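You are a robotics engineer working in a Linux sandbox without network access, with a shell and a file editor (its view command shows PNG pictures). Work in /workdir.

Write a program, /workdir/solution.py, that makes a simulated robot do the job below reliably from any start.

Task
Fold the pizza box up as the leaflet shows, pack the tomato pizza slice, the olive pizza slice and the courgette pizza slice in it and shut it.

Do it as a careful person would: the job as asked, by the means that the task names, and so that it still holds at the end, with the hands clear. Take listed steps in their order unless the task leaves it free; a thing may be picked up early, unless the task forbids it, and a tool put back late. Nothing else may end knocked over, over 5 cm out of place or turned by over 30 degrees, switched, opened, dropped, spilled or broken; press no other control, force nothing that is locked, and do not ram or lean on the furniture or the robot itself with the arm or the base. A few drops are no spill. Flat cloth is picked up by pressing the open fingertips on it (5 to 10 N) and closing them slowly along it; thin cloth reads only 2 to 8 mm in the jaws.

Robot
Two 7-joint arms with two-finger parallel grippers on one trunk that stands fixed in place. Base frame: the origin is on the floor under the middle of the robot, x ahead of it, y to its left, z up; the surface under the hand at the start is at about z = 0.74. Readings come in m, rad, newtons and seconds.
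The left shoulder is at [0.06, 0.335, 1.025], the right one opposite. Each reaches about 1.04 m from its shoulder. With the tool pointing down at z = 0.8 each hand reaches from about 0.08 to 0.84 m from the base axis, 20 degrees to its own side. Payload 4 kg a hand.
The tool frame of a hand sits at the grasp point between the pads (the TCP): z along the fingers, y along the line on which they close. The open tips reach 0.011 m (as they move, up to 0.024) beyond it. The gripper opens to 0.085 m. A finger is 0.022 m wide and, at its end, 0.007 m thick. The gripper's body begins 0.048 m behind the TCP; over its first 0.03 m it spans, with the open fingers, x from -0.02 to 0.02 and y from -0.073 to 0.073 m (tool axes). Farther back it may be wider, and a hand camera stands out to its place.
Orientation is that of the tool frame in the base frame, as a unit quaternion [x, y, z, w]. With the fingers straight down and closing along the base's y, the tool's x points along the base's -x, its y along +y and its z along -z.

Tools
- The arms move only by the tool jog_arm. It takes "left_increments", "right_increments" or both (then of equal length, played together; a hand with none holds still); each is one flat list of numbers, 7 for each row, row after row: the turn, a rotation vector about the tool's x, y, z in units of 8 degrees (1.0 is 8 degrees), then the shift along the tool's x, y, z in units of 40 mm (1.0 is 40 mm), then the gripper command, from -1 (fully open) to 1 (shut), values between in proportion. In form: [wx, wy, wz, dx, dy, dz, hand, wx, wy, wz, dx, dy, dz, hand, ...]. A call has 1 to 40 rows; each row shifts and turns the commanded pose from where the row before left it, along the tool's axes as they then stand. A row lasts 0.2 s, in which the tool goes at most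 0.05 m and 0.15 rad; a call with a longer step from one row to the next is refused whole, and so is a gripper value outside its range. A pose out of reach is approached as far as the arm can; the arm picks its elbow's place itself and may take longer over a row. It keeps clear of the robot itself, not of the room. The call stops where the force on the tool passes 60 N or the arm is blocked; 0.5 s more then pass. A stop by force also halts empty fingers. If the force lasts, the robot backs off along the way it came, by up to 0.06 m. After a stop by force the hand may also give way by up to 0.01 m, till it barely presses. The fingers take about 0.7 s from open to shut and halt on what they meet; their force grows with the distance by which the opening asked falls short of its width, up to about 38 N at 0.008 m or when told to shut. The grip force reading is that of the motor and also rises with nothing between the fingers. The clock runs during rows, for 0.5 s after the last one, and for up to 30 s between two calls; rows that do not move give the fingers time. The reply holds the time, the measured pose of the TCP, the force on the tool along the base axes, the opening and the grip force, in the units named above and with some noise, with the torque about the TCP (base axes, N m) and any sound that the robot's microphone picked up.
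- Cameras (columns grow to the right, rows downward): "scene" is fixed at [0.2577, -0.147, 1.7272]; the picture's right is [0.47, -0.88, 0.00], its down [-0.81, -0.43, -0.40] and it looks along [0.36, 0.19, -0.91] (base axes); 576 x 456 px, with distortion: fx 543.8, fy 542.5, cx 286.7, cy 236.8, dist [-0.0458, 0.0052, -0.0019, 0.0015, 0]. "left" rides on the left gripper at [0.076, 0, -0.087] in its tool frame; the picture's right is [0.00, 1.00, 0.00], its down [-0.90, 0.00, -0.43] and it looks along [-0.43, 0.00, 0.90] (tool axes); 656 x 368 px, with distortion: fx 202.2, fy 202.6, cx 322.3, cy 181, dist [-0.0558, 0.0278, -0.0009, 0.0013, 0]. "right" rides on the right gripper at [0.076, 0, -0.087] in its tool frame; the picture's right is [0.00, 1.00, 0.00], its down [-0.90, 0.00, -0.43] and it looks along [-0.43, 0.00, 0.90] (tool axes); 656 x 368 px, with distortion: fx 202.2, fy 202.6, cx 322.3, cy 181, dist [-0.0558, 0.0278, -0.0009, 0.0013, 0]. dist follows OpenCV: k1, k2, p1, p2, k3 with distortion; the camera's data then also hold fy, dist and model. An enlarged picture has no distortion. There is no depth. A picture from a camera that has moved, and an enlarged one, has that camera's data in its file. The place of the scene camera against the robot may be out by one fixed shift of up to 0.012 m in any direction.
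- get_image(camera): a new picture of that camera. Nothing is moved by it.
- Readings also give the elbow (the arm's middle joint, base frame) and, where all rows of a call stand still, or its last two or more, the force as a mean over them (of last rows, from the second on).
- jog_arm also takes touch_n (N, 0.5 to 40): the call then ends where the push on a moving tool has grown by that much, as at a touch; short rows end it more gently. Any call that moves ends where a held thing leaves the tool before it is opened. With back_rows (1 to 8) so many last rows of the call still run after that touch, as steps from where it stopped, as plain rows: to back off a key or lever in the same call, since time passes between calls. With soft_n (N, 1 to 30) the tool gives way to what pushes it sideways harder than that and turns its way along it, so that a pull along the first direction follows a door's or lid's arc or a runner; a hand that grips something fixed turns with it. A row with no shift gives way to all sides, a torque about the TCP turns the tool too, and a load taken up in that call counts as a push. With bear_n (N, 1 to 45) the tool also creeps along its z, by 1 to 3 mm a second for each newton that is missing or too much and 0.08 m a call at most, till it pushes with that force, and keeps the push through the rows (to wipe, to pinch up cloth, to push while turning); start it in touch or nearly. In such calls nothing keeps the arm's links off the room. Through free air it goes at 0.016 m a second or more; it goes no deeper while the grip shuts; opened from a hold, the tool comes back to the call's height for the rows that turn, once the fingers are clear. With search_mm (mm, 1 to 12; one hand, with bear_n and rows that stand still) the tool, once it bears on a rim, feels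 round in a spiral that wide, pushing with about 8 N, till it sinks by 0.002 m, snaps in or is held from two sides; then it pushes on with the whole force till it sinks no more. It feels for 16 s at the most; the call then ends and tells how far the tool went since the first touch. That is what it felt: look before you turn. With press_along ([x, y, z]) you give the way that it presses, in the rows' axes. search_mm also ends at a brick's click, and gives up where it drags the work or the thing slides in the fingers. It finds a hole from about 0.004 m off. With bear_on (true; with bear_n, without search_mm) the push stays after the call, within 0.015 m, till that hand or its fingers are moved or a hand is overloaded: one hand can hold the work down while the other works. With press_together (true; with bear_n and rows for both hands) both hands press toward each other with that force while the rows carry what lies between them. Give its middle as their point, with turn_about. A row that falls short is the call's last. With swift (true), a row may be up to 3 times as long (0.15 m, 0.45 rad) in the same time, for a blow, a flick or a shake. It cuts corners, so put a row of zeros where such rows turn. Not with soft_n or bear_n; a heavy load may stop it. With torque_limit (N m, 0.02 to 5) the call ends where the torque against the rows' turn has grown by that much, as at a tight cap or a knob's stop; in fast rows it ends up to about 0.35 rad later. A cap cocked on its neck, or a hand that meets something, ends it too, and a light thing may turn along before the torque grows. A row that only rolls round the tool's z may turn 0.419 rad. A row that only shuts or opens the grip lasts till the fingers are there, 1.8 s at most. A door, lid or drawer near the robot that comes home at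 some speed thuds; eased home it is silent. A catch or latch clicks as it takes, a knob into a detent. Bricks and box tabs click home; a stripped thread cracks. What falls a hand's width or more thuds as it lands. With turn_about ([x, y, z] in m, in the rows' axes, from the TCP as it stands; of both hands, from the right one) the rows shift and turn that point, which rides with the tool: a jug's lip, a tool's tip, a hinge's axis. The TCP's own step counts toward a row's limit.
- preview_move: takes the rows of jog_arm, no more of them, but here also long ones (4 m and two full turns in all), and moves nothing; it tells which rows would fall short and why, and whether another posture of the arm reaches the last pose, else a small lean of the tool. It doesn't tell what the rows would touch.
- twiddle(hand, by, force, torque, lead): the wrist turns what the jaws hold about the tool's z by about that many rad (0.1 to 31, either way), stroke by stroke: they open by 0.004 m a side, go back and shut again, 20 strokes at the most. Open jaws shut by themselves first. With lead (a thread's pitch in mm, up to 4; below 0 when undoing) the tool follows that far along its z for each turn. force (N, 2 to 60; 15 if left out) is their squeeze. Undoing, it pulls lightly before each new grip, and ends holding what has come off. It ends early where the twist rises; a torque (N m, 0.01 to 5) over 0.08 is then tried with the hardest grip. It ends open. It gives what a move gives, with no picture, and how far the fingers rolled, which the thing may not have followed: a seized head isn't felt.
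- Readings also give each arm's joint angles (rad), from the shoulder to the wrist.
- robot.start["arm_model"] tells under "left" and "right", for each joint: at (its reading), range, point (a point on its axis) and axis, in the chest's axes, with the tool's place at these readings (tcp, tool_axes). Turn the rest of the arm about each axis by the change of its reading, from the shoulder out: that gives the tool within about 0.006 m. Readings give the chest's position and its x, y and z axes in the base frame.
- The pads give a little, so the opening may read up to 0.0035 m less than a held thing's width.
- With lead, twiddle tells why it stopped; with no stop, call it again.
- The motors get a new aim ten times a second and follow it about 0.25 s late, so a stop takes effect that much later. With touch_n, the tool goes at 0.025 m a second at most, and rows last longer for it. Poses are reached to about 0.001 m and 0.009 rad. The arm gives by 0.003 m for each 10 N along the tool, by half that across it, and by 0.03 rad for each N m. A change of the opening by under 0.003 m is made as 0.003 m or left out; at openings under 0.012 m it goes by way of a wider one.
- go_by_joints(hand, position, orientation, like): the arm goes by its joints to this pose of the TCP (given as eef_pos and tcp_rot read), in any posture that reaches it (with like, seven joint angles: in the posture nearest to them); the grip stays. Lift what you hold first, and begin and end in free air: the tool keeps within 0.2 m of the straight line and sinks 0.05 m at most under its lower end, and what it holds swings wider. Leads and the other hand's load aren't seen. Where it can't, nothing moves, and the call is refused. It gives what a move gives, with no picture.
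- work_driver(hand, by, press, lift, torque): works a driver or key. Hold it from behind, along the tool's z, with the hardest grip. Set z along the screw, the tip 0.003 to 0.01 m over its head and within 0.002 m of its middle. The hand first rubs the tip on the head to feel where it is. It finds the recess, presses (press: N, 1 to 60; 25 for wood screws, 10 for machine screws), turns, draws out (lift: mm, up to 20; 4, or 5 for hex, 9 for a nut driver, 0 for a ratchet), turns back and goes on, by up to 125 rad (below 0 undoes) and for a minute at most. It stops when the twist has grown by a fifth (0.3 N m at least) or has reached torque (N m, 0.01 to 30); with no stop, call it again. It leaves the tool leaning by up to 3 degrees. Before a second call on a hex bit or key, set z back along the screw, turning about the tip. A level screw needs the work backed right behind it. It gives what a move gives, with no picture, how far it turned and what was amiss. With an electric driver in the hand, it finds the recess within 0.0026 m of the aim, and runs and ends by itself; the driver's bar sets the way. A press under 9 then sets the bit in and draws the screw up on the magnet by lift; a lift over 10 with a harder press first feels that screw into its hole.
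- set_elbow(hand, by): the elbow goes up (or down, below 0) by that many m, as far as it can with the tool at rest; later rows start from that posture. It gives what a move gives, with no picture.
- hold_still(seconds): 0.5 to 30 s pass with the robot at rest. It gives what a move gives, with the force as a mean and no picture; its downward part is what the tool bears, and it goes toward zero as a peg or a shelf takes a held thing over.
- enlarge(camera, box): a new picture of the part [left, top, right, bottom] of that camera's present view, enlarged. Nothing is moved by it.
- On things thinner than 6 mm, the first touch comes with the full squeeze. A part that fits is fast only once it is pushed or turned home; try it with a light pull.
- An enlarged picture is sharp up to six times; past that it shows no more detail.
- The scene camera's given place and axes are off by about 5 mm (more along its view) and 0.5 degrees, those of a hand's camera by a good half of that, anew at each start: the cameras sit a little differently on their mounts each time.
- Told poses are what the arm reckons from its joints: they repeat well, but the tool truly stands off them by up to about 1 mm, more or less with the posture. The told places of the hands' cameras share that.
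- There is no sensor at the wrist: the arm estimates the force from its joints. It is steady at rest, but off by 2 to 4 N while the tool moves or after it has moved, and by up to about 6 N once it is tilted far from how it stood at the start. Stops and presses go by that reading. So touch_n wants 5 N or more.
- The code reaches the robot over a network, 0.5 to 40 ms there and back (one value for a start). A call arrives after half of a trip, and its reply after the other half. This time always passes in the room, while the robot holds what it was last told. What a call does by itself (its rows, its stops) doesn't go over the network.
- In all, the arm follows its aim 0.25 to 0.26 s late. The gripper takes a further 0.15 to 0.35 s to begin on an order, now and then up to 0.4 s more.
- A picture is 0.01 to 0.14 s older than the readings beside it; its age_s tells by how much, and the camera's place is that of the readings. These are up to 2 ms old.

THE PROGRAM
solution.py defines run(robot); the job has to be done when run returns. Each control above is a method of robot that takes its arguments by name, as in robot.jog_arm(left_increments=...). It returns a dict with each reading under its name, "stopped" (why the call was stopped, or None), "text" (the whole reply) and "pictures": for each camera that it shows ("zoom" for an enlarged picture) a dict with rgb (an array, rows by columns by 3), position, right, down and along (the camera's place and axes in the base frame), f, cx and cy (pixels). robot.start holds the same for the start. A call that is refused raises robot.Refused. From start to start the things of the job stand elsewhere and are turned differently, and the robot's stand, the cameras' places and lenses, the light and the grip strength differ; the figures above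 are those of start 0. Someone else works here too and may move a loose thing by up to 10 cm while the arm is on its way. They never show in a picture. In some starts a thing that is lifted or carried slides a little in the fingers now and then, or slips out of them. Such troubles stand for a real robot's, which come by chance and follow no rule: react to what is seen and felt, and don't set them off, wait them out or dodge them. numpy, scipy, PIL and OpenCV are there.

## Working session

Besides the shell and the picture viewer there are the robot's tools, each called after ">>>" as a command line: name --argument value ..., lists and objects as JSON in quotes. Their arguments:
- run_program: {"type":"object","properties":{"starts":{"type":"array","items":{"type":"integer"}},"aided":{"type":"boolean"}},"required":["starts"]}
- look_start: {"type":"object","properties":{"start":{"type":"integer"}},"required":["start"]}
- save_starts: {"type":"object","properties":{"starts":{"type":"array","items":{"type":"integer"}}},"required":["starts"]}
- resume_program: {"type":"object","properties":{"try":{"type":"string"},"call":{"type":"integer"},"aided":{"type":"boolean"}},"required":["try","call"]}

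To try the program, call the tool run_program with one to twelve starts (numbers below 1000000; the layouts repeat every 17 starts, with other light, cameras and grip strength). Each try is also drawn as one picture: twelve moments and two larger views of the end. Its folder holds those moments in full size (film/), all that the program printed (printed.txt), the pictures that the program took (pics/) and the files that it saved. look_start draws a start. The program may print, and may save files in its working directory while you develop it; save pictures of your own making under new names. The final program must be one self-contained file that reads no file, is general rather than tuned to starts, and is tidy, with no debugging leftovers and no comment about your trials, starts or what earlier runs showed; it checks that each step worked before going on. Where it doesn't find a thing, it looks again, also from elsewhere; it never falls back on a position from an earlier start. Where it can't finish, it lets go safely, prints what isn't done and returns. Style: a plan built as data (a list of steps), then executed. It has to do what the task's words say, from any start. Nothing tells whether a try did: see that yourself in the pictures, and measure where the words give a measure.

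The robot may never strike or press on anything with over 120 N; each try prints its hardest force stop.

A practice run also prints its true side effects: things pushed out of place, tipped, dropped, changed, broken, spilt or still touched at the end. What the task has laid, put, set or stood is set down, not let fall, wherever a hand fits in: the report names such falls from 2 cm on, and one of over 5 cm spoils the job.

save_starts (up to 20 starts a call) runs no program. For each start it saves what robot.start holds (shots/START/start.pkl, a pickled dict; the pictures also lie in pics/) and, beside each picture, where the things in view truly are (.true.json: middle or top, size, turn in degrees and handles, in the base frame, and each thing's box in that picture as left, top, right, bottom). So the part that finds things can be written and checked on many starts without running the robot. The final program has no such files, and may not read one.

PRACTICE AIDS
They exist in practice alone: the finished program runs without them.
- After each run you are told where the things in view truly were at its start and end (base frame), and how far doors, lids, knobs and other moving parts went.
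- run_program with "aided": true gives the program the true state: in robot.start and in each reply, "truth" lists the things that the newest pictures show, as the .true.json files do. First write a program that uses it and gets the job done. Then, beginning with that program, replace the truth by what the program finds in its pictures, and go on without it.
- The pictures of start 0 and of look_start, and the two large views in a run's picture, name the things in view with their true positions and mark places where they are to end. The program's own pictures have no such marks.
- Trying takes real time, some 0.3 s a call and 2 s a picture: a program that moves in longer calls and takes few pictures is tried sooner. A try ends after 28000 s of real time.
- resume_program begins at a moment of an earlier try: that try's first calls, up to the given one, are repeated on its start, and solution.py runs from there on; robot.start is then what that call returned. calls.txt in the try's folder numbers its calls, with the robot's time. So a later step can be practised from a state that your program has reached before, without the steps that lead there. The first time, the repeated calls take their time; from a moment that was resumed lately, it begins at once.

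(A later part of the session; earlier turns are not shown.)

```bash
cd /workdir; sed -n 1070,1480p solution.py
```

```text
SLICE_LEAN = 10
OVER_BOX = tip_at((0, -60, 150), tool(270, SLICE_LEAN), 60)
OVER_LID = tip_at((-20, 280, 250), tool(180))


class Job:
    """The robot, what it knows, and how often it has tried the present step."""

    def __init__(self, robot):
        self.box = Box()
        self.rig = Rig(robot, self.box)
        self.eyes = Eyes(robot, self.rig, self.box)
        self.attempt = 0

    def look_from(self, hand, pose):
        self.rig.approach(hand, self.rig.within_reach(hand, pose))

    def confirm_place(self):
        """Looks again on the way to the box, which someone may have moved."""
        before = self.box.origin.copy()
        if not self.eyes.look() or np.linalg.norm(self.box.origin - before) > 20:
            raise Halt('the box is not where it was')

    def recover(self, bends):
        """Lets go, and looks for the box from above and then from higher up."""
        self.rig.let_go()
        for left, right in ((OVER_LID, OVER_BOX), (OVER_LID.moved((0, -80, 80)), OVER_BOX.moved((0, -40, 90)))):
            for hand, pose in zip(HANDS, (left, right)):
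                with suppress(Halt):
                    self.look_from(hand, pose)
            if self.eyes.look(bends):
                return


class Crease(NamedTuple):
    """A panel as a hand works on it: a point under its hinge, its way out, its length, the tool's axes."""
    foot: np.ndarray
    out: np.ndarray
    length: float
    rot: np.ndarray

    def beside(self, reach, height):
        """The fingers' leading edge so far out from the hinge and so high."""
        return edge_at(self.foot + self.out * reach + Z * height, self.rot, -self.out)

    def under(self, angle):
        """The fingers' flank bears the panel's edge at an angle."""
        sin, cos = sincos(angle)
        return self.beside(self.length * cos - 2, max(3, self.length * sin - 16))

    def against(self, angle):
        """The fingers' leading edge lies on the panel's outer face at an angle."""
        sin, cos = sincos(angle)
        radius = self.length - 11
        return self.beside(radius * cos + CARD / 2 * sin, radius * sin + CARD / 2 * (1 - cos))

    def angle_at(self, pose):
        """The inverse of `against`."""
        edge = pose.tip + to_edge(pose.rot, -self.out) - self.foot
        return np.degrees(np.arctan2(edge[2] - CARD / 2, edge @ self.out) + CARD / 2 / (self.length - 11))


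def stand_by(job, hand, pose, *later):
    """Takes a hand, off the box if it pins it, to where its work begins."""
    if job.rig.hold and job.rig.hold.pin.hand == hand:
        job.rig.unpin()
    job.rig.approach(hand, pose, *later)


def hold_down(job, pin):
    if job.rig.holds(pin):
        return
    stand_by(job, pin.hand, pin.touch.opened(pin.gap).raised(100 + pin.gap / 2), pin.touch)
    job.confirm_place()
    job.rig.pin(pin)
    job.confirm_place()
    if not job.rig.holds(pin):
        raise Halt(f'the {pin.hand} hand has no hold on the box')


def lift_edge(rig, hand, crease, peak=50, thrust=0):
    """Raises a flat panel by friction on its edge, so far that its crease keeps it off the table.

    A fingertip cannot get below card that lies flat. So one finger of the open hand raises the edge
    a little, and the hand then rocks over to the other finger, which by now reaches lower.
    """
    out, length, gap = crease.out, crease.length, 30
    across = np.cross(Z, out)

    def stance(reach, height, yaw, roll=0.0, lean=0.0):
        rot = turn(across, -lean) @ turn(out, roll) @ turn(Z, yaw) @ crease.rot
        side = rot[:, 1] * np.sign(rot[:, 1] @ across) * (gap / 2 + TIP_THICKNESS)
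        point = crease.foot + out * (reach + abs(side @ out)) + Z * (height - side[2])
        return edge_at(point, rot, -out, gap)

    def pushing(angle, force, yaw=-5.0):
        sin, cos = sincos(angle)
        airborne, force = min(angle / 3, 1), force + np.interp(angle, [10, 18], [0, max(thrust - force, 0)])
        load = force * (out * cos + Z * sin) + 3 * airborne * (out * sin - Z * cos) + 8 * (1 - airborne) * Z
        lean = np.interp(angle, [25, 55], [0, 20]) if thrust else 0
        return stance(length * cos, length * sin, yaw, 0.7 * min(angle, 8), lean).moved(-give @ load)

    for force in (11, 14, 17):
        rig.move(hand, stance(length + 8, 70, 5), stance(length + 8, 8, 5))
        give, brace = rig.give(hand), out * (6 - force)
        rig.move(hand, stance(length + 8, -2, 5), pushing(0, force, 5), step=5, brace=brace)
        rig.move(hand, *[pushing(angle, force, 5) for angle in (0, 1, 2, 4, 6, 8)],
                 *[pushing(8, force, yaw) for yaw in (2.5, 0, -2.5, -5)],
                 *[pushing(angle, force) for angle in (10, 12, 14, 16, 18, *arc(20, peak, 3))],
                 brace=out * (6 - max(force, thrust)) * 0.8)
        lifted = np.linalg.norm(rig.lag(hand)) > 2.5
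        rig.move(hand, *[stance(length * cos + 2, max(length * sin - 12, 8), -5, 5.6)
                         for sin, cos in map(sincos, arc(peak - 10, 20, 12))],
                 stance(length + 6, 12, -5), crease.beside(length + 8, 12), step=6, brace=0 * Z)
        if lifted:
            return
    raise Halt('the edge slips off the fingers')


def fold_over(job, hand, name, crease, peak, dwell):
    """Folds a panel past its place, to `peak`, and holds it there, since card springs back."""
    rig, start = job.rig, job.box.angle[name]
    if start < 14:
        lift_edge(rig, hand, crease)
        start = 20
    else:
        rig.move(hand, crease.beside(crease.length + 6, 70))
    start = min(start, 70)
    aim = peak + 5
    rig.move(hand, crease.under(start).moved(crease.out * 10), *map(crease.under, arc(start, 80, 10)), step=8)
    rig.move(hand, *map(crease.against, arc(80, aim, 12)), step=12)
    short = peak - crease.angle_at(rig.pose(hand))
    if short > 1:
        aim += min(short * 1.2, 10)
        rig.move(hand, crease.against(aim), step=4)
    if dwell:
        rig.wait(dwell)
    rig.move(hand, *map(crease.against, arc(aim, 72, 12)), crease.beside(crease.length + 5, 24), step=12)
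    rig.move(hand, crease.beside(crease.length + 5, 100))


def flank_at(point, normal, rot, low, top):
    """The shut fingers, their lowest point at height `low`, touch an upright face that ends at `top`."""
    fingers = SHUT_FINGERS @ rot.T
    height = low - fingers[:, 2].min()
    within = fingers[fingers[:, 2] + height <= top]
    return tip_at(point + Z * height - normal * (within @ normal).min(), rot)


# ---------------------------------------------------------------- the steps

def survey(job):
    """Finds the blank and the free table round it, and learns how the hands' cameras sit."""
    far_views, views = job.eyes.find_blank(), []
    for left, right in ((tip_at((-14, 80, 200), tool(180), FULL_GAP), tip_at((0, -170, 200), tool(0), FULL_GAP)),
                        (tip_at((0, 220, 170), tool(270), FULL_GAP), tip_at((0, -60, 190), tool(270, 20), FULL_GAP))):
        job.look_from('left', left)
        job.look_from('right', right)
        views += job.eyes.views()
    job.eyes.calibrate(far_views, views)


def slide_box(job):
    """Presses a fingertip of each hand on the card and slides it to where it is best worked on."""
    rig, box = job.rig, job.box
    front = -163 if box.angle['near side'] < 10 else 0
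    touch = {'left': rig.resting_within_reach('left', (0, 255, CARD), tool(270, -5)),
             'right': rig.resting_within_reach('right', (0, front, CARD), tool(270, 20))}
    for hand in HANDS:
        stand_by(job, hand, touch[hand].raised(110), touch[hand])
    job.confirm_place()
    origin, yaw, _ = job.eyes.table.best_place(box)
    rig.play({hand: [pose.raised(12), pose.raised(1)] for hand, pose in touch.items()})
    press = {hand: rig.pressed(hand, pose, 9) for hand, pose in touch.items()}
    rig.play({hand: [pose] for hand, pose in press.items()}, step=3)

    def carried(pose, part):
        rot = turn(Z, wrapped(yaw - box.yaw) * part)
        return Pose(rot @ pose.tcp + box.from_world(origin) * part, rot @ pose.rot)

    parts = arc(0, 1, 1 / 14)[1:]
    rig.play({hand: [carried(pose, part) for part in parts] for hand, pose in press.items()}, step=15)
    box.origin, box.yaw = origin, yaw
    rig.play({hand: [pose.raised(8), pose.raised(130)] for hand, pose in touch.items()}, step=20)


BASE_BY_RIGHT = Pin('right', resting_on((0, -25, CARD), tool(270, 45)), 22)
BASE_BY_LEFT = Pin('left', resting_on((0, 45, CARD), tool(90, -40)), 32)
WALL_BY_RIGHT = Pin('right', tip_at((-91.5, -15, 36), tool(90, 38)), 18, 40)
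LID_BY_RIGHT = {'near': Pin('right', resting_on((35, 215, CARD), turn(Z, -25) @ tool(270, 48)), 24),
                'far': Pin('right', resting_on((-10, 215, CARD), turn(Z, -35) @ tool(270, 45)), 24)}
OVER_BACK_WALL = tip_at((15, 130, 150), tool(0))
OVER_FRONT_WALL = tip_at((0, -170, 150), tool(0, 10))
OVER_FLAP = tip_at((10, 340, 150), tool(0))


def fold_side(job, side):
    sx = SIDES[side]
    lean = job.rig.lean_for('left', (sx * 165, 5, 0))
    crease = Crease(np.array([sx * 91.5, 5, 0]), sx * X, 51.5, tool(0, 0, -lean))
    above = crease.beside(45, 110)
    stand_by(job, 'left', OVER_BACK_WALL, crease.beside(60, 0), crease.against(150))
    hold_down(job, BASE_BY_RIGHT)
    job.rig.move('left', above.moved(Y * 100), above)
    fold_over(job, 'left', f'{side} side', crease, 154 + 5 * job.attempt, 7)
    job.rig.move('left', above.moved(Y * 100), OVER_BACK_WALL)


def take_stations(job, end, *later):
    """One hand pins the base and the other, which is returned with its pose, waits over one end."""
    hand, station, pin = (('left', OVER_BACK_WALL, BASE_BY_RIGHT) if end == 'back'
                          else ('right', OVER_FRONT_WALL, BASE_BY_LEFT))
    stand_by(job, hand, station, *later)
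    hold_down(job, pin)
    return hand, station


def front_corner_tool(side):
    return tool(0, 12, -22 if side == 'far' else 0)


def fold_ear(job, side, end):
    """Sweeps an ear round until it nearly lies on its side wall; it springs back to square.

    The push is low and far out, or else it would tilt the wall and dig the ear into the card below.
    """
    sx, sy = SIDES[side], ENDS[end]
    rot = tool(0, -12) if end == 'back' else front_corner_tool(side)

    def against(angle, gap=0):
        sin, cos = sincos(angle)
        along, normal = np.array([-sx * sin, sy * cos, 0]), np.array([sx * cos, sy * sin, 0])
        point = np.array([sx * 91.5, sy * 78.2, 0]) + along * 45
        height = np.interp(angle, [0, 70, 150], [12, 22, 12])
        return flank_at(point + normal * (CARD / 2 + gap), normal, rot, height, 51)

    start = min(job.box.angle[f'{side} {end} ear'] - 20, 60)
    start, peak = (-48 if start < 0 else start), (174 if end == 'back' else 170) + 4 * job.attempt
    hand, station = take_stations(job, end, against(start, 6), against(peak))
    job.rig.move(hand, against(start, 6).raised(70), against(start, 6))
    job.rig.move(hand, *map(against, arc(start, 120, 15)), step=12)
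    job.rig.move(hand, *map(against, (135, 150, 160, peak)), step=8)
    if job.attempt:
        job.rig.wait(3)
    job.rig.move(hand, *map(against, arc(160, 72, 15)), against(72, 4).raised(20), step=12)
    job.rig.move(hand, against(72, 4).raised(70), station)


def true_side(job, side):
    """Nudges a side wall upright, as its ears push it outward; friction in its crease keeps it there."""
    sx, rot = SIDES[side], front_corner_tool(side)
    facing = sx * (1 if job.box.angle[f'{side} side'] < 90 else -1)
    depth = 2.5 + 1.5 * job.attempt if facing == sx else job.attempt

    def at(clearance):
        point = np.array([sx * 91.5 + facing * (CARD / 2 + clearance), -45, 0])
        return flank_at(point, facing * X, rot, 36, 52)

    hand, station = take_stations(job, 'front', at(15), at(0))
    job.rig.move(hand, at(15).raised(60), at(15))
    job.rig.move(hand, at(-depth), step=5)
    job.rig.move(hand, at(12), at(12).raised(20), step=10)
    job.rig.move(hand, at(12).raised(60), station)


def crease_inner_wall(job):
    """Breaks in the inner wall's crease, so that it and not its close neighbour gives when the wall is rolled."""
    inner = Crease(np.array([0, -139.3, 0]), -Y, 48.7, tool(270))
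    station = inner.beside(70, 130)
    stand_by(job, 'right', station, inner.beside(58, 0), inner.beside(20, 40)._replace(rot=tool(270, -20)))
    hold_down(job, BASE_BY_LEFT)
    lift_edge(job.rig, 'right', inner, 62, 19)
    job.rig.move('right', inner.beside(70, 50), station)


def tabs_clicked(job):
    return job.rig.clicks >= 2


def lock_front(job):
    """Rolls the inner wall over the ears, and presses its tabs into their slots."""
    rig = job.rig

    def rolling(y, z, lean):
        return edge_at((-30, y, z + 1.8), tool(270, lean, -15), -Y)

    def roll(*path, **options):
        rig.move('right', *[rolling(*point) for point in path], swing=0.05, **options)

    ridge = resting_on((62, -77, 55), tool(180, 0, 4))
    pinch = tip_at((-30, -78.2, 14), tool(0, 0, -15), 0)
    seat = resting_on((-40, -77, 55), pinch.rot)
    stand_by(job, 'right', rolling(-215, 110, 20), rolling(-48, 71, 20), rolling(-80, 0, -2), pinch)
    hold_down(job, BASE_BY_LEFT)
    roll((-220, 40, 20), (-215, 6, 20), step=20)
    roll((-182, 6, 20), *[(-102 - 70 * sincos(angle)[1], 70 * sincos(angle)[0] - 7, 20) for angle in arc(18, 108, 15)],
         step=6)
    roll((-65, 62, 20), (-52, 61, 20), (-50, 52, 20), (-52, 40, 20), (-57, 32, 20), step=4)
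    roll((-63, 26, 10), (-69, 22, 0), (-73, 20, 0), (-79, 16, -2), step=4, brace=-7 * Y)
    roll((-80, 0, -2), (-80, -11, -2), step=4)

    stand_by(job, 'left', ridge.moved((0, 80, 70)), ridge)
    rig.move('left', ridge.raised(35), ridge.raised(10))
    rig.move('left', rig.pressed('left', ridge, 32), step=3)
    roll((-72, 5, 0), (-50, 25, 0), step=6)
    rig.move('right', rolling(-50, 25, 0).backed(70), pinch.opened(40).backed(80))
    rig.move('right', pinch.opened(40), step=15)
    for _ in range(3):
        rig.grip('right', 0)
        rig.move('left', rig.pressed('left', ridge, 12), step=4)
        rig.play({'left': [rig.pressed('left', ridge.raised(-1), 40)], 'right': [pinch]}, step=4)
        rig.move('right', rig.pressed('right', pinch.raised(-8), 35), step=3)
        rig.move('right', rig.pose('right').opened(0), step=6)
        rig.move('right', rig.pose('right').opened(40))
        rig.move('right', pinch.opened(40))
        if tabs_clicked(job):
            break
    rig.move('right', pinch.opened(40).backed(65))
    if tabs_clicked(job):
        rig.grip('right', 0)
        rig.move('right', seat.raised(10))
        rig.move('right', rig.pressed('right', seat, 28), step=3)
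        rig.lift_off('right', 50)
    rig.move('right', OVER_FRONT_WALL)
    rig.lift_off('left', 70)
    rig.move('left', tip_at((0, 100, 160), tool(180)))


def fold_wing(job, side):
    sx = SIDES[side]
    spin = 0 if side == 'near' else 180
    lean = job.rig.lean_for('left', (sx * 150, 222, 0))
    crease = Crease(np.array([sx * 87, 222, 0]), sx * X, 43.4, tool(spin, 0, -lean))
    above, station = crease.beside(40, 110), tip_at(OVER_FLAP.tip, tool(spin))
    stand_by(job, 'left', station, crease.beside(52, 0), crease.against(150))
    hold_down(job, LID_BY_RIGHT[side])
    job.rig.move('left', above.moved(Y * 100), above)
    fold_over(job, 'left', f'{side} wing', crease, 157 + 5 * job.attempt, 7)
    job.rig.move('left', above.moved(Y * 100), station)


def fold_flap(job):
    """Folds the flap just past square. Left springy, it grips the front wall and keeps the lid shut."""
    crease = Crease(np.array([-10, 285.5, 0]), Y, 44, tool(270))
    stand_by(job, 'left', crease.beside(50, 130), crease.beside(52, 0), crease.against(110))
    hold_down(job, LID_BY_RIGHT['far'])
    fold_over(job, 'left', 'flap', crease, 106 + 10 * job.attempt, 0)
    job.rig.move('left', crease.beside(50, 150))


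def behind_lid(x, y, z, lean):
    return edge_at((x, y, z), tool(270, -lean), -Y)


def on_lid(x, wall, lid, radius):
    """The left fingers touch the lid's outer face, at given angles of the back wall and the lid."""
    sin_wall, cos_wall = sincos(wall)
    sin, cos = sincos(wall + lid)
    return behind_lid(x, 81.5 + 51.1 * cos_wall + radius * cos + CARD / 2 * sin,
                      CARD / 2 + 51.1 * sin_wall + radius * sin - CARD / 2 * cos, np.clip(120 - wall - lid, 15, 55))


BEHIND_LID = behind_lid(-55, 370, 130, 25)


def lift_lid(job):
    """Hooks the lid up by its slanting flap, so that the fingers can get under it."""
    sin, cos = sincos(job.box.angle['flap'])
    reach = 152.9 + (17.5 * cos + CARD / 2) / sin

    def hooked(angle):
        sin, cos = sincos(angle)
        return behind_lid(-55, 132.6 + reach * cos - 19 * sin, CARD / 2 + reach * sin + 19 * cos,
                          np.interp(angle, [0, 10], [42, 55]))

    peak = 55 + 6 * job.attempt
    stand_by(job, 'left', BEHIND_LID, hooked(0), hooked(peak))
    hold_down(job, WALL_BY_RIGHT)
    job.rig.move('left', behind_lid(-55, 350, 45, 42), behind_lid(-55, 340, 18, 42), hooked(0).moved((0, 4, -2)),
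                 *map(hooked, (2, 4, 6, 8, *arc(10, peak, 5))), step=15)
    job.rig.move('left', *map(hooked, arc(peak, 25, 10)), behind_lid(-55, 335, 80, 55), step=15)
    job.rig.move('left', BEHIND_LID, OVER_LID)


def raise_back(job):
    """Pushes the lid close to its hinge, so that the back wall folds up against its ears."""
    rig = job.rig
    stand_by(job, 'left', BEHIND_LID, behind_lid(-55, 270, 24, 48), on_lid(-55, 0, 55, 48), on_lid(-55, 90, 32, 48))
    hold_down(job, WALL_BY_RIGHT)
    rig.move('left', behind_lid(-55, 340, 60, 45), behind_lid(-55, 325, 24, 48))
    rig.move('left', behind_lid(-55, 270, 24, 48), behind_lid(-55, 262, 45, 55),
             *[on_lid(-55, 0, lid, 135) for lid in (25, 30, 40, 50, 55)], on_lid(-55, 0, 55, 48), step=15)
    rig.move('left', *[on_lid(-55, wall, np.interp(wall, [0, 30], [55, 32]), 48)
                       for wall in (5, 10, 15, *arc(20, 90, 10))], step=12)
    rig.wait(7)
    rig.move('left', *[on_lid(-55, wall, lid, 48) for wall, lid in ((80, 30), (70, 25), (55, 20), (45, 15), (38, 10))],
             step=12)
    rig.move('left', rig.aimed('left').backed(130), BEHIND_LID, OVER_LID)
    stand_by(job, 'right', OVER_BOX)


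SLOTS = {'tomato': 39, 'olive': -39, 'courgette': 0}
SEARCH_PLACES = [(560, -200), (700, -200), (480, -330), (640, -400), (420, -100)]
GRIP_LEANS = [(SLICE_LEAN, 0), (20, 0), (30, 0), (20, 10), (20, -10)]  # more lean gives more reach


class Grip(NamedTuple):
    """How the right hand stands round a slice: the slice's turn away from the box's y, and the hand's leans."""
    heading: float
    leans: tuple
```

```bash
cd /workdir; sed -n 1480,1844p solution.py
```

```text
    leans: tuple

    def at(self, point, height, gap=60):
        """The hand's pose with the slice's underside at a height."""
        rot = turn(Z, self.heading) @ tool(270, *self.leans)
        clearance = 1.9 + np.abs(rot[2, :2]) @ (PAD_HALF_WIDTH, SLICE_WIDTH / 2)
        return tip_at((*point[:2], height + clearance), rot, SLICE_WIDTH - 5).opened(gap)

    def turned(self, heading):
        return self._replace(heading=heading)


def lie_of(job, piece):
    """A slice's centre in the box frame, and its turn away from the box's y."""
    return job.box.from_world(piece.centre), wrapped(piece.yaw - job.box.yaw - 90, 180)


def in_slot(job, piece, kind):
    (x, y, _), heading = lie_of(job, piece)
    return abs(x - 1.3 * SLOTS[kind]) < 19 and abs(y - 2) < 30 and abs(heading) < 14


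def spot_slice(job, kind):
    """The slice to pack next: one that lies askew in the box, or else the loose one that is most like its kind."""
    eyes = job.eyes
    earlier = list(SLOTS)[:list(SLOTS).index(kind)]
    for piece in eyes.packed():
        if not any(in_slot(job, piece, other) for other in earlier):
            return piece
    for x, y in SEARCH_PLACES:
        if eyes.loose:
            break
        with suppress(Halt):
            job.look_from('right', job.rig.from_world(tip_at((x, y, TABLE + 190), tool(270), 60)))
            eyes.loose = eyes.loose_in(eyes.view('right'))
    if not eyes.loose:
        raise Halt(f'the {kind} slice is not to be seen')
    return max(eyes.loose, key=lambda piece: piece.likeness[kind])


def hover_over_slice(job, kind):
    """Goes over the slice, and follows it until a look from there finds it below. Gives its centre and the grip."""
    rig, eyes, piece = job.rig, job.eyes, spot_slice(job, kind)

    def way(grip):
        return [grip.at(centre, 110), grip.at(centre, 10), grip.turned(grip.heading / 2).at(centre * 0.9, 40),
                grip.turned(0).at((SLOTS[kind], 2), 70)]

    def ease(grip):
        travel, _ = rig.posture('right', way(grip))
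        return min(travel, 0.3) - abs(grip.heading) / 900 - GRIP_LEANS.index(grip.leans) / 12

    for look in range(4):
        centre, heading = lie_of(job, piece)
        grip = max((Grip(option, leans) for option in (heading, heading - np.copysign(180, heading))
                    for leans in GRIP_LEANS), key=ease)
        stand_by(job, 'right', *way(grip))
        view = eyes.view('right')
        seen = find_slices(view, job.box) if eyes.inside(piece) else eyes.loose_in(view)
        if look == 0 and not eyes.inside(piece):
            piece = max(seen, key=lambda other: other.likeness[kind], default=piece)
        if not seen:
            break
        piece = min(seen, key=lambda other, place=piece.centre: np.linalg.norm(other.centre - place))
        now, turned = lie_of(job, piece)
        if np.linalg.norm(now - centre) < 20:
            eyes.loose = [other for other in seen if other is not piece and not eyes.inside(other)]
            return now, grip.turned(grip.heading + wrapped(turned - heading, 180))
    eyes.loose = []
    raise Halt(f'the {kind} slice is not where it was')


def outer_slices(job):
    """Where the slices beside the box's side walls lie across it."""
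    places = [lie_of(job, piece)[0][0] for piece in job.eyes.packed()]
    return min(places, default=0), max(places, default=0)


def feels_slice(rig):
    """Whether the right fingers press on something. The force is slight, so several readings are averaged."""
    forces = []
    for _ in range(4):
        rig.wait(0.5)
        forces.append(rig.squeeze('right'))
    return np.mean(forces) > 0.6


def squeeze_gently(rig):
    """Closes the fingers on a slice no more than it takes to hold it, since it dents. Gives their opening."""
    for pinch in (3.5, 4, 4.7):
        with suppress(Halt):
            rig.grip('right', SLICE_WIDTH - pinch)
        rig.wait(1)
        if feels_slice(rig):
            return SLICE_WIDTH - pinch
        release(rig)
    raise Halt('no slice is felt between the fingers')


def release(rig):
    with suppress(Halt):
        rig.grip('right', SLICE_WIDTH + 2)


def carry(job, *poses, **options):
    """Moves a slice. The robot stops when it feels the light grip change; if the slice is still there, it goes on."""
    for pose in poses:
        for stops_left in range(4, -1, -1):
            try:
                job.rig.move('right', pose, **options)
                break
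            except Halt:
                if not (stops_left and job.rig.felt_slip()):
                    raise
                job.eyes.slip()


def set_down(job, pose):
    """Lowers a slice to a pose, or onto whatever it meets before."""
    with suppress(Halt):
        carry(job, pose, step=5, touch_n=8)


def pick_slice(job, kind):
    """Puts the open fingers round a slice. Gives its centre and the grip."""
    rig = job.rig
    centre, grip = hover_over_slice(job, kind)
    rig.move('right', grip.at(centre, centre[2] + 45))
    if not job.eyes.still_lies(centre, grip.heading):
        job.eyes.loose = []
        raise Halt(f'the {kind} slice has been moved')
    gap = SLICE_WIDTH + (5 if over_base(centre) else 18)
    rig.move('right', grip.at(centre, centre[2] + 28, gap))
    rig.move('right', grip.at(centre, centre[2], gap), step=5, touch_n=8)
    return centre, grip


def pack_slice(job, kind):
    """Carries a slice low over the table to the box, over the front wall, and sets it down inside."""
    rig, eyes, x = job.rig, job.eyes, SLOTS[kind] or np.mean(outer_slices(job))
    centre, grip = pick_slice(job, kind)
    square, gap = grip.turned(0), squeeze_gently(rig)
    try:
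        eyes.note_grip()
        carry(job, grip.at(centre, 28 if over_base(centre) else 40, gap), step=10)
        slid = eyes.slip()
        if not over_base(centre):
            clear_of_box = [grip.at((centre[0], -165), 40, gap)] if centre[1] > -165 else []
            carry(job, *clear_of_box, square.at((x, -165), 40, gap), step=20, swing=0.1)
            slid = eyes.slip()
            carry(job, square.at((x, -150 - slid), 66, gap), square.at((x, 2 - slid), 66, gap), step=25)
        carry(job, square.at((x, 2 - slid), 28, gap), step=15, swing=0.1)
        set_down(job, square.at((x, 2 - eyes.slip()), CARD + 0.5, gap))
    except Halt:
        eyes.loose = []
        if feels_slice(rig):
            put_back(job, grip.at(centre, centre[2] + 0.5, gap))
        raise
    finally:
        release(rig)
    rig.move('right', rig.aimed('right').backed(60), step=15)
    rig.move('right', OVER_BOX)


def put_back(job, pose):
    """Returns a slice that is badly held to the pose at which it was picked up."""
    rig, now = job.rig, job.rig.aimed('right')
    height = 75 if (now.tip[1] > -140) != over_base(pose.tip) else now.tip[2]
    for next_pose in (now.raised(height - now.tip[2]), pose.raised(height - pose.tip[2])):
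        with suppress(Halt):
            rig.move('right', next_pose, step=15, swing=0.1)
    with suppress(Halt):
        rig.move('right', pose, step=5, touch_n=8)


def make_room(job):
    """Opens the fingers between the two outer slices, which pushes them apart for the third."""
    rig, rot = job.rig, tool(270, SLICE_LEAN)
    between, middle = tip_at((np.mean(outer_slices(job)), 2, 8), rot), tip_at((0, 2, 8), rot)
    stand_by(job, 'right', OVER_BOX.opened(0), between)
    rig.move('right', between.raised(60), between.raised(22))
    rig.move('right', between, step=5, touch_n=10)
    with suppress(Halt):
        rig.move('right', *[middle.opened(gap) for gap in arc(14, 46 + 3 * job.attempt, 9)])
        rig.wait(0.5)
    rig.grip('right', 32)
    rig.move('right', middle.opened(32).raised(60), OVER_BOX)


def shut_lid(job):
    """The left hand brings the lid down while the right one tucks its flap in behind the front wall."""
    rig, angle = job.rig, job.box.angle

    def backstop(y, z, gap=FULL_GAP):
        return edge_at((0, y, z), tool(90, 35), Y, gap)

    def on_flap(lid, flap, radius=31):
        sin_lid, cos_lid = sincos(90 + lid)
        sin, cos = sincos(90 + lid + flap)
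        return edge_at((0, 81.5 + 152.9 * cos_lid + radius * cos + CARD / 2 * sin,
                        52.6 + 152.9 * sin_lid + radius * sin - CARD / 2 * cos),
                       tool(90, np.interp(flap, [45, 100], [30, 15])), Y)

    def astride(lid):
        """One finger of the open hand lies behind the back wall and the other on the lid."""
        sin, cos = sincos(lid)
        lean = np.degrees(np.arccos((2 * cos - 10.6 * sin - CARD / 2) / FULL_GAP)) - lid
        return pad_at((0, 83.5, 42), tool(180, -lean), Y, FULL_GAP)

    def finger_on_lid(rot, gap):
        sin, cos = sincos(64)
        return pad_at((0, 81.5 - 62 * sin + CARD / 2 * cos, 52.6 + 62 * cos + CARD / 2 * sin), rot, -Y, gap)

    wall, lid = angle['back wall'], angle['lid']
    first = on_lid(0, wall, lid, 25)
    stand_by(job, 'right', backstop(-140, 120), backstop(-83, 25), on_flap(66, 60), on_flap(76, 104))
    stand_by(job, 'left', first.backed(170), first, on_lid(0, 90, 68, 55), astride(65), astride(92))
    job.confirm_place()
    rig.play({'right': [backstop(-105, 25), backstop(-83, 25)], 'left': [first.backed(60), first.backed(12)]}, step=20)
    rig.move('left', *[on_lid(0, wall + (90 - wall) * part, lid + (max(lid, 32) - lid) * part, 25)
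                       for part in arc(0, 1, 0.2)],
             *[on_lid(0, 90, next_lid, 55) for next_lid in arc(min(max(lid, 35), 68), 68, 8)], step=12)
    rig.move('left', finger_on_lid(tool(270, -25), 0), finger_on_lid(astride(65).rot, 0))
    rig.move('left', *[finger_on_lid(astride(65).rot, gap) for gap in (*arc(5, FULL_GAP, 5), FULL_GAP, FULL_GAP)])
    rig.move('left', astride(65), step=5)

    rig.move('right', backstop(-150, 30), backstop(-160, 125, 0), on_flap(64, angle['flap'] - 28, 36), step=20)
    rig.move('right', on_flap(64, angle['flap'] - 8), on_flap(65, angle['flap'] + 2),
             *[on_flap(66, flap) for flap in arc(angle['flap'] + 9, 104, 10)], step=6)
    down = arc(68, 76, 2)
    rig.play({'right': [on_flap(lid, 104) for lid in down], 'left': list(map(astride, down))}, step=12)
    rig.move('left', astride(80), step=3, swing=0.03)
    rig.move('right', on_flap(76, 102).moved((0, -35, 3)), step=5)
    rig.move('left', *map(astride, (84, 88, 91)), step=4, swing=0.03)
    rig.wait(7)
    rig.move('left', astride(91).moved((0, 8, 15)), step=4)
    rig.play({'left': [astride(91).moved((0, 60, 130))], 'right': [backstop(-170, 150, 0)]})


# ---------------------------------------------------------------- the plan

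class Step(NamedTuple):
    """An action, the check that it has worked, and a looser check with which the job can still go on.

    `bends` holds the angles at which the panels that it folds should come to rest.
    """
    name: str
    action: Callable
    arguments: tuple
    bends: dict
    done: Callable
    passable: Callable = None


def folded(panel, low, high=180):
    return lambda job: low <= job.box.angle[panel] <= high


def packed(kind):
    return lambda job: any(in_slot(job, piece, kind) for piece in job.eyes.packed())


def holds(count):
    return lambda job: len(job.eyes.packed()) >= count


def table_mapped(job):
    return job.eyes.table is not None


def well_placed(job):
    return job.eyes.table.best_place(job.box)[2] < 10


def can_slide(job):
    return table_mapped(job) and job.box.angle['lid'] < 5


def front_rolled(job):
    return job.box.locked


def front_locked(job):
    return front_rolled(job) and tabs_clicked(job)


def lid_clear(job):
    return job.box.angle['lid'] + job.box.angle['back wall'] >= 11


def lid_shut(job):
    return job.box.angle['lid'] + job.box.angle['back wall'] >= 173


def room_made(job):
    return np.ptp(outer_slices(job)) >= 103


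def always(job):
    return True


SLIDE = Step('slide the box within easy reach', slide_box, (), {}, well_placed, always)
PLAN = [
    Step('find the blank', survey, (), {}, table_mapped),
    SLIDE,
    *[Step(f'fold the {side} side up', fold_side, (side,),
           {f'{side} side': 93, f'{side} front ear': -40, f'{side} back ear': -40},
           folded(f'{side} side', 87), folded(f'{side} side', 80))
      for side in SIDES],
    *[Step(f'fold the {side} {end} ear in', fold_ear, (side, end), {f'{side} {end} ear': 88},
           folded(f'{side} {end} ear', 79), folded(f'{side} {end} ear', 65))
      for side, end in (('far', 'back'), ('near', 'back'), ('near', 'front'), ('far', 'front'))],
    *[Step(f'set the {side} side upright', true_side, (side,), {f'{side} side': 91},
           folded(f'{side} side', 88.5, 93.5), always)
      for side in SIDES],
    SLIDE,
    Step('crease the inner wall', crease_inner_wall, (), {'inner wall': 31}, folded('inner wall', 23)),
    Step('fold the front wall up, roll the inner wall over and lock it', lock_front, (), LOCKED,
         front_locked, front_rolled),
    SLIDE,
    *[Step(f'fold the {side} wing up', fold_wing, (side,), {f'{side} wing': 94},
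           folded(f'{side} wing', 88), folded(f'{side} wing', 82))
      for side in SIDES],
    Step('fold the flap up', fold_flap, (), {'flap': 54}, folded('flap', 42)),
    Step('lift the lid off the table', lift_lid, (), {'lid': 15}, lid_clear),
    Step('fold the back wall up', raise_back, (), {'back wall': 43, 'lid': 18}, folded('back wall', 28)),
    Step('pack the tomato slice', pack_slice, ('tomato',), {}, packed('tomato'), holds(1)),
    Step('pack the olive slice', pack_slice, ('olive',), {}, packed('olive'), holds(2)),
    Step('make room for the third slice', make_room, (), {}, room_made, always),
    Step('pack the courgette slice', pack_slice, ('courgette',), {}, packed('courgette'), holds(3)),
    Step('shut the lid', shut_lid, (), {'back wall': 88, 'lid': 93, 'flap': 87}, lid_shut),
]
TRIES = 3
HALTS = 5


def perform(job, step):
    """Acts and looks until the step's check holds. Tells whether the job can go on."""
    tries = halts = 0
    while not step.done(job):
        if tries == TRIES or halts == HALTS:
            return bool(step.passable and step.passable(job))
        try:
            job.attempt = tries
            step.action(job, *step.arguments)
            tries += 1
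            if not job.eyes.look(step.bends):
                raise Halt('the box is not seen well enough from here')
        except Halt as halt:
            print(f'{step.name}: {halt}')
            halts += 1
            job.recover(step.bends)
            if step is not SLIDE and can_slide(job):
                perform(job, SLIDE)
    return True


def run(robot):
    job = Job(robot)
    for index, step in enumerate(PLAN):
        if not perform(job, step):
            print('Not done:', '; '.join(left.name for left in PLAN[index:]))
            break
    job.rig.let_go()
```

```bash
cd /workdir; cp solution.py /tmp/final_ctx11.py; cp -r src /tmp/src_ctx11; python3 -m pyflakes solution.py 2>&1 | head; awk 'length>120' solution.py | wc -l
```

```text
python3.13: No module named pyflakes
0
```

>>> run_program --starts '[2030,2031,2032,2033,2034,2035,2036,2037,2038,2039,2040,2041]'

```text
start 2030: the program ran to its end; ended at 742 s after 379 calls; force stops 0; side effects: none; picture: runs/073_start2030/film.png
truly, at the start (base frame, m): pizza box middle [0.505, 0.241, 0.741], turned -1.0 degrees; tomato pizza slice middle [0.505, -0.109, 0.762], turned -121.0 degrees; pizza box inside top [0.505, 0.243, 0.743], turned -1.0 degrees; olive pizza slice middle [0.569, -0.153, 0.762], turned -127.0 degrees; courgette pizza slice middle [0.633, -0.197, 0.762], turned -128.0 degrees; pizza box back wall middle [0.506, 0.349, 0.741], turned to -0.0 degrees (shut 90.0, open 0.0); pizza box left side middle [0.388, 0.243, 0.741], turned to 0.0 degrees (shut 90.0, open 0.0); pizza box left back ear middle [0.389, 0.35, 0.741], turned to 0.0 degrees (shut 90.0, open 0.0); pizza box front wall middle [0.504, 0.134, 0.741], turned to -0.0 degrees (shut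 90.0, open 0.0); pizza box right side middle [0.622, 0.24, 0.741], turned to 0.0 degrees (shut 90.0, open 0.0); pizza box left front ear middle [0.387, 0.135, 0.741], turned to -0.0 degrees (shut 90.0, open 0.0); pizza box right back ear middle [0.623, 0.347, 0.741], turned to 0.0 degrees (shut 90.0, open 0.0); pizza box lid middle [0.507, 0.451, 0.741], turned to 0.0 degrees (shut 90.0, open 0.0); pizza box wall top middle [0.503, 0.105, 0.741], turned to -0.0 degrees (shut 90.0, open 0.0); pizza box left lid wing middle [0.401, 0.455, 0.741], turned to 0.0 degrees (shut 90.0, open 0.0); pizza box inner wall middle [0.503, 0.077, 0.741], turned to -0.0 degrees (shut 90.0, open 0.0)
truly, at the end (base frame, m): pizza box middle [0.517, 0.155, 0.741], turned 1.0 degrees; pizza box wall top middle [0.518, 0.076, 0.792], turned to 93.0 degrees (shut 90.0, open 0.0); pizza box back wall middle [0.516, 0.237, 0.767], turned to 87.5 degrees (shut 90.0, open 0.0); pizza box lid middle [0.517, 0.162, 0.792], turned to 92.5 degrees (shut 90.0, open 0.0); pizza box front wall middle [0.518, 0.073, 0.767], turned to 89.5 degrees (shut 90.0, open 0.0); pizza box lid flap middle [0.518, 0.084, 0.771], turned to 87.1 degrees (shut 90.0, open 0.0); pizza box inner wall middle [0.518, 0.08, 0.767], turned to 86.2 degrees (shut 90.0, open 0.0); pizza board middle [0.569, -0.153, 0.746], turned -124.0 degrees; pizza box left lid wing middle [0.431, 0.158, 0.773], turned to 93.2 degrees (shut 90.0, open 0.0); pizza box right side middle [0.609, 0.156, 0.767], turned to 90.4 degrees (shut 90.0, open 0.0); pizza box left side middle [0.426, 0.154, 0.767], turned to 90.1 degrees (shut 90.0, open 0.0); box leaflet middle [0.82, 0.27, 0.873], turned -85.0 degrees
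truly, parts that move: pizza box back wall turns from 90 (shut) to 0 (open) degrees: -0 at the start, -0.3 to 90.5 on the way, 87.5 at the end; pizza box left side turns from 90 (shut) to 0 (open) degrees: 0 at the start, 0 to 158.2 on the way, 90.1 at the end; pizza box left back ear turns from 90 (shut) to 0 (open) degrees: 0 at the start, -69.9 to 170.1 on the way, 89.5 at the end; pizza box front wall turns from 90 (shut) to 0 (open) degrees: -0 at the start, -0.1 to 90.7 on the way, 89.5 at the end; pizza box right side turns from 90 (shut) to 0 (open) degrees: 0 at the start, 0 to 158.1 on the way, 90.4 at the end; pizza box left front ear turns from 90 (shut) to 0 (open) degrees: -0 at the start, -69.9 to 168.5 on the way, 89.6 at the end; pizza box right back ear turns from 90 (shut) to 0 (open) degrees: 0 at the start, -69.6 to 171.1 on the way, 89.5 at the end; pizza box lid turns from 90 (shut) to 0 (open) degrees: 0 at the start, 0 to 92.5 on the way, 92.5 at the end
lift the lid off the table: go_by_joints was refused: it found no way there; nothing moved

start 2031: the program ran to its end; ended at 743 s after 382 calls; force stops 0; side effects: none; picture: runs/073_start2031/film.png
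truly, at the start (base frame, m): pizza box middle [0.538, 0.25, 0.741], turned -5.0 degrees; tomato pizza slice middle [0.646, -0.226, 0.762], turned 50.0 degrees; pizza box inside top [0.538, 0.252, 0.743], turned -5.0 degrees; olive pizza slice middle [0.589, -0.173, 0.762], turned 44.0 degrees; courgette pizza slice middle [0.532, -0.12, 0.762], turned 44.0 degrees; pizza board middle [0.589, -0.173, 0.746], turned 47.0 degrees; pizza box left side middle [0.421, 0.261, 0.741], turned to 0.0 degrees (shut 90.0, open 0.0); pizza box left back ear middle [0.431, 0.367, 0.741], turned to 0.0 degrees (shut 90.0, open 0.0); pizza box back wall middle [0.548, 0.357, 0.741], turned to -0.0 degrees (shut 90.0, open 0.0); pizza box left front ear middle [0.412, 0.154, 0.741], turned to -0.0 degrees (shut 90.0, open 0.0); pizza box front wall middle [0.528, 0.143, 0.741], turned to -0.0 degrees (shut 90.0, open 0.0); pizza box wall top middle [0.526, 0.115, 0.741], turned to -0.0 degrees (shut 90.0, open 0.0); pizza box right side middle [0.655, 0.239, 0.741], turned to 0.0 degrees (shut 90.0, open 0.0); pizza box left lid wing middle [0.451, 0.472, 0.741], turned to 0.0 degrees (shut 90.0, open 0.0); pizza box inner wall middle [0.523, 0.086, 0.741], turned to -0.0 degrees (shut 90.0, open 0.0); pizza box lid middle [0.557, 0.459, 0.741], turned to 0.0 degrees (shut 90.0, open 0.0)
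truly, at the end (base frame, m): pizza box wall top middle [0.538, 0.075, 0.792], turned to 93.1 degrees (shut 90.0, open 0.0); pizza box back wall middle [0.538, 0.236, 0.767], turned to 87.5 degrees (shut 90.0, open 0.0); pizza box lid middle [0.538, 0.161, 0.793], turned to 92.1 degrees (shut 90.0, open 0.0); pizza box front wall middle [0.538, 0.072, 0.767], turned to 89.5 degrees (shut 90.0, open 0.0); pizza box lid flap middle [0.538, 0.083, 0.772], turned to 87.5 degrees (shut 90.0, open 0.0); pizza box inner wall middle [0.538, 0.079, 0.767], turned to 86.1 degrees (shut 90.0, open 0.0); pizza box left lid wing middle [0.452, 0.158, 0.773], turned to 92.4 degrees (shut 90.0, open 0.0); pizza box right lid wing middle [0.624, 0.157, 0.773], turned to 93.3 degrees (shut 90.0, open 0.0); pizza box left side middle [0.447, 0.154, 0.767], turned to 89.8 degrees (shut 90.0, open 0.0); pizza box right side middle [0.63, 0.153, 0.767], turned to 90.0 degrees (shut 90.0, open 0.0); pizza board middle [0.589, -0.173, 0.746], turned 47.0 degrees; box leaflet middle [0.827, 0.259, 0.873], turned -89.0 degrees
truly, parts that move: pizza box left side turns from 90 (shut) to 0 (open) degrees: 0 at the start, 0 to 157.3 on the way, 89.8 at the end; pizza box left back ear turns from 90 (shut) to 0 (open) degrees: 0 at the start, -67 to 170.5 on the way, 89.5 at the end; pizza box back wall turns from 90 (shut) to 0 (open) degrees: -0 at the start, -0.2 to 90.5 on the way, 87.5 at the end; pizza box left front ear turns from 90 (shut) to 0 (open) degrees: -0 at the start, -67 to 168.2 on the way, 89.6 at the end; pizza box front wall turns from 90 (shut) to 0 (open) degrees: -0 at the start, -0.1 to 90.7 on the way, 89.5 at the end; pizza box wall top turns from 90 (shut) to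 0 (open) degrees: -0 at the start, -0 to 95 on the way, 93.1 at the end; pizza box right side turns from 90 (shut) to 0 (open) degrees: 0 at the start, 0 to 157.9 on the way, 90 at the end; pizza box left lid wing turns from 90 (shut) to 0 (open) degrees: 0 at the start, 0 to 156.3 on the way, 92.4 at the end

start 2032: the program ran to its end; ended at 727 s after 371 calls; force stops 0; side effects: none; picture: runs/073_start2032/film.png
truly, at the start (base frame, m): pizza box middle [0.557, 0.192, 0.741], turned -17.0 degrees; tomato pizza slice middle [0.415, -0.247, 0.762], turned -28.0 degrees; pizza box inside top [0.557, 0.193, 0.743], turned -17.0 degrees; olive pizza slice middle [0.455, -0.18, 0.762], turned -34.0 degrees; courgette pizza slice middle [0.495, -0.113, 0.762], turned -34.0 degrees; pizza box front wall middle [0.526, 0.089, 0.741], turned to -0.0 degrees (shut 90.0, open 0.0); pizza box wall top middle [0.518, 0.061, 0.741], turned to -0.0 degrees (shut 90.0, open 0.0); pizza box inner wall middle [0.51, 0.034, 0.741], turned to -0.0 degrees (shut 90.0, open 0.0); pizza box left front ear middle [0.414, 0.122, 0.741], turned to -0.0 degrees (shut 90.0, open 0.0); pizza box left side middle [0.444, 0.225, 0.741], turned to 0.0 degrees (shut 90.0, open 0.0); pizza box right front ear middle [0.638, 0.055, 0.741], turned to -0.0 degrees (shut 90.0, open 0.0); pizza box right side middle [0.669, 0.158, 0.741], turned to 0.0 degrees (shut 90.0, open 0.0); pizza box back wall middle [0.587, 0.295, 0.741], turned to -0.0 degrees (shut 90.0, open 0.0); pizza box left back ear middle [0.475, 0.327, 0.741], turned to 0.0 degrees (shut 90.0, open 0.0); pizza box right back ear middle [0.699, 0.261, 0.741], turned to 0.0 degrees (shut 90.0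, open 0.0); pizza board middle [0.455, -0.18, 0.746], turned -31.0 degrees
truly, at the end (base frame, m): pizza box wall top middle [0.534, 0.076, 0.792], turned to 93.2 degrees (shut 90.0, open 0.0); pizza box back wall middle [0.538, 0.237, 0.767], turned to 87.5 degrees (shut 90.0, open 0.0); pizza box lid middle [0.536, 0.161, 0.792], turned to 92.7 degrees (shut 90.0, open 0.0); pizza box front wall middle [0.534, 0.072, 0.767], turned to 89.5 degrees (shut 90.0, open 0.0); pizza box inner wall middle [0.534, 0.079, 0.767], turned to 86.0 degrees (shut 90.0, open 0.0); pizza box lid flap middle [0.535, 0.084, 0.771], turned to 86.9 degrees (shut 90.0, open 0.0); pizza box right lid wing middle [0.623, 0.156, 0.772], turned to 91.4 degrees (shut 90.0, open 0.0); pizza box left lid wing middle [0.45, 0.16, 0.772], turned to 93.5 degrees (shut 90.0, open 0.0); pizza box right side middle [0.627, 0.152, 0.767], turned to 90.7 degrees (shut 90.0, open 0.0); pizza box left side middle [0.444, 0.156, 0.767], turned to 89.8 degrees (shut 90.0, open 0.0); pizza board middle [0.455, -0.18, 0.746], turned -31.0 degrees; box leaflet middle [0.826, 0.122, 0.873], turned -96.0 degrees
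truly, parts that move: pizza box front wall turns from 90 (shut) to 0 (open) degrees: -0 at the start, -0 to 90.7 on the way, 89.5 at the end; pizza box wall top turns from 90 (shut) to 0 (open) degrees: -0 at the start, -0 to 95 on the way, 93.2 at the end; pizza box inner wall turns from 90 (shut) to 0 (open) degrees: -0 at the start, -0 to 135.6 on the way, 86 at the end; pizza box left front ear turns from 90 (shut) to 0 (open) degrees: -0 at the start, -71.4 to 168.4 on the way, 89.6 at the end; pizza box left side turns from 90 (shut) to 0 (open) degrees: 0 at the start, 0 to 158.6 on the way, 89.8 at the end; pizza box right front ear turns from 90 (shut) to 0 (open) degrees: -0 at the start, -69.6 to 167.3 on the way, 89.6 at the end; pizza box right side turns from 90 (shut) to 0 (open) degrees: 0 at the start, 0 to 158.1 on the way, 90.7 at the end; pizza box back wall turns from 90 (shut) to 0 (open) degrees: -0 at the start, -0.3 to 90.5 on the way, 87.5 at the end

start 2033: the program ran to its end; ended at 428 s after 193 calls; force stops 0; side effects: none; picture: runs/073_start2033/film.png
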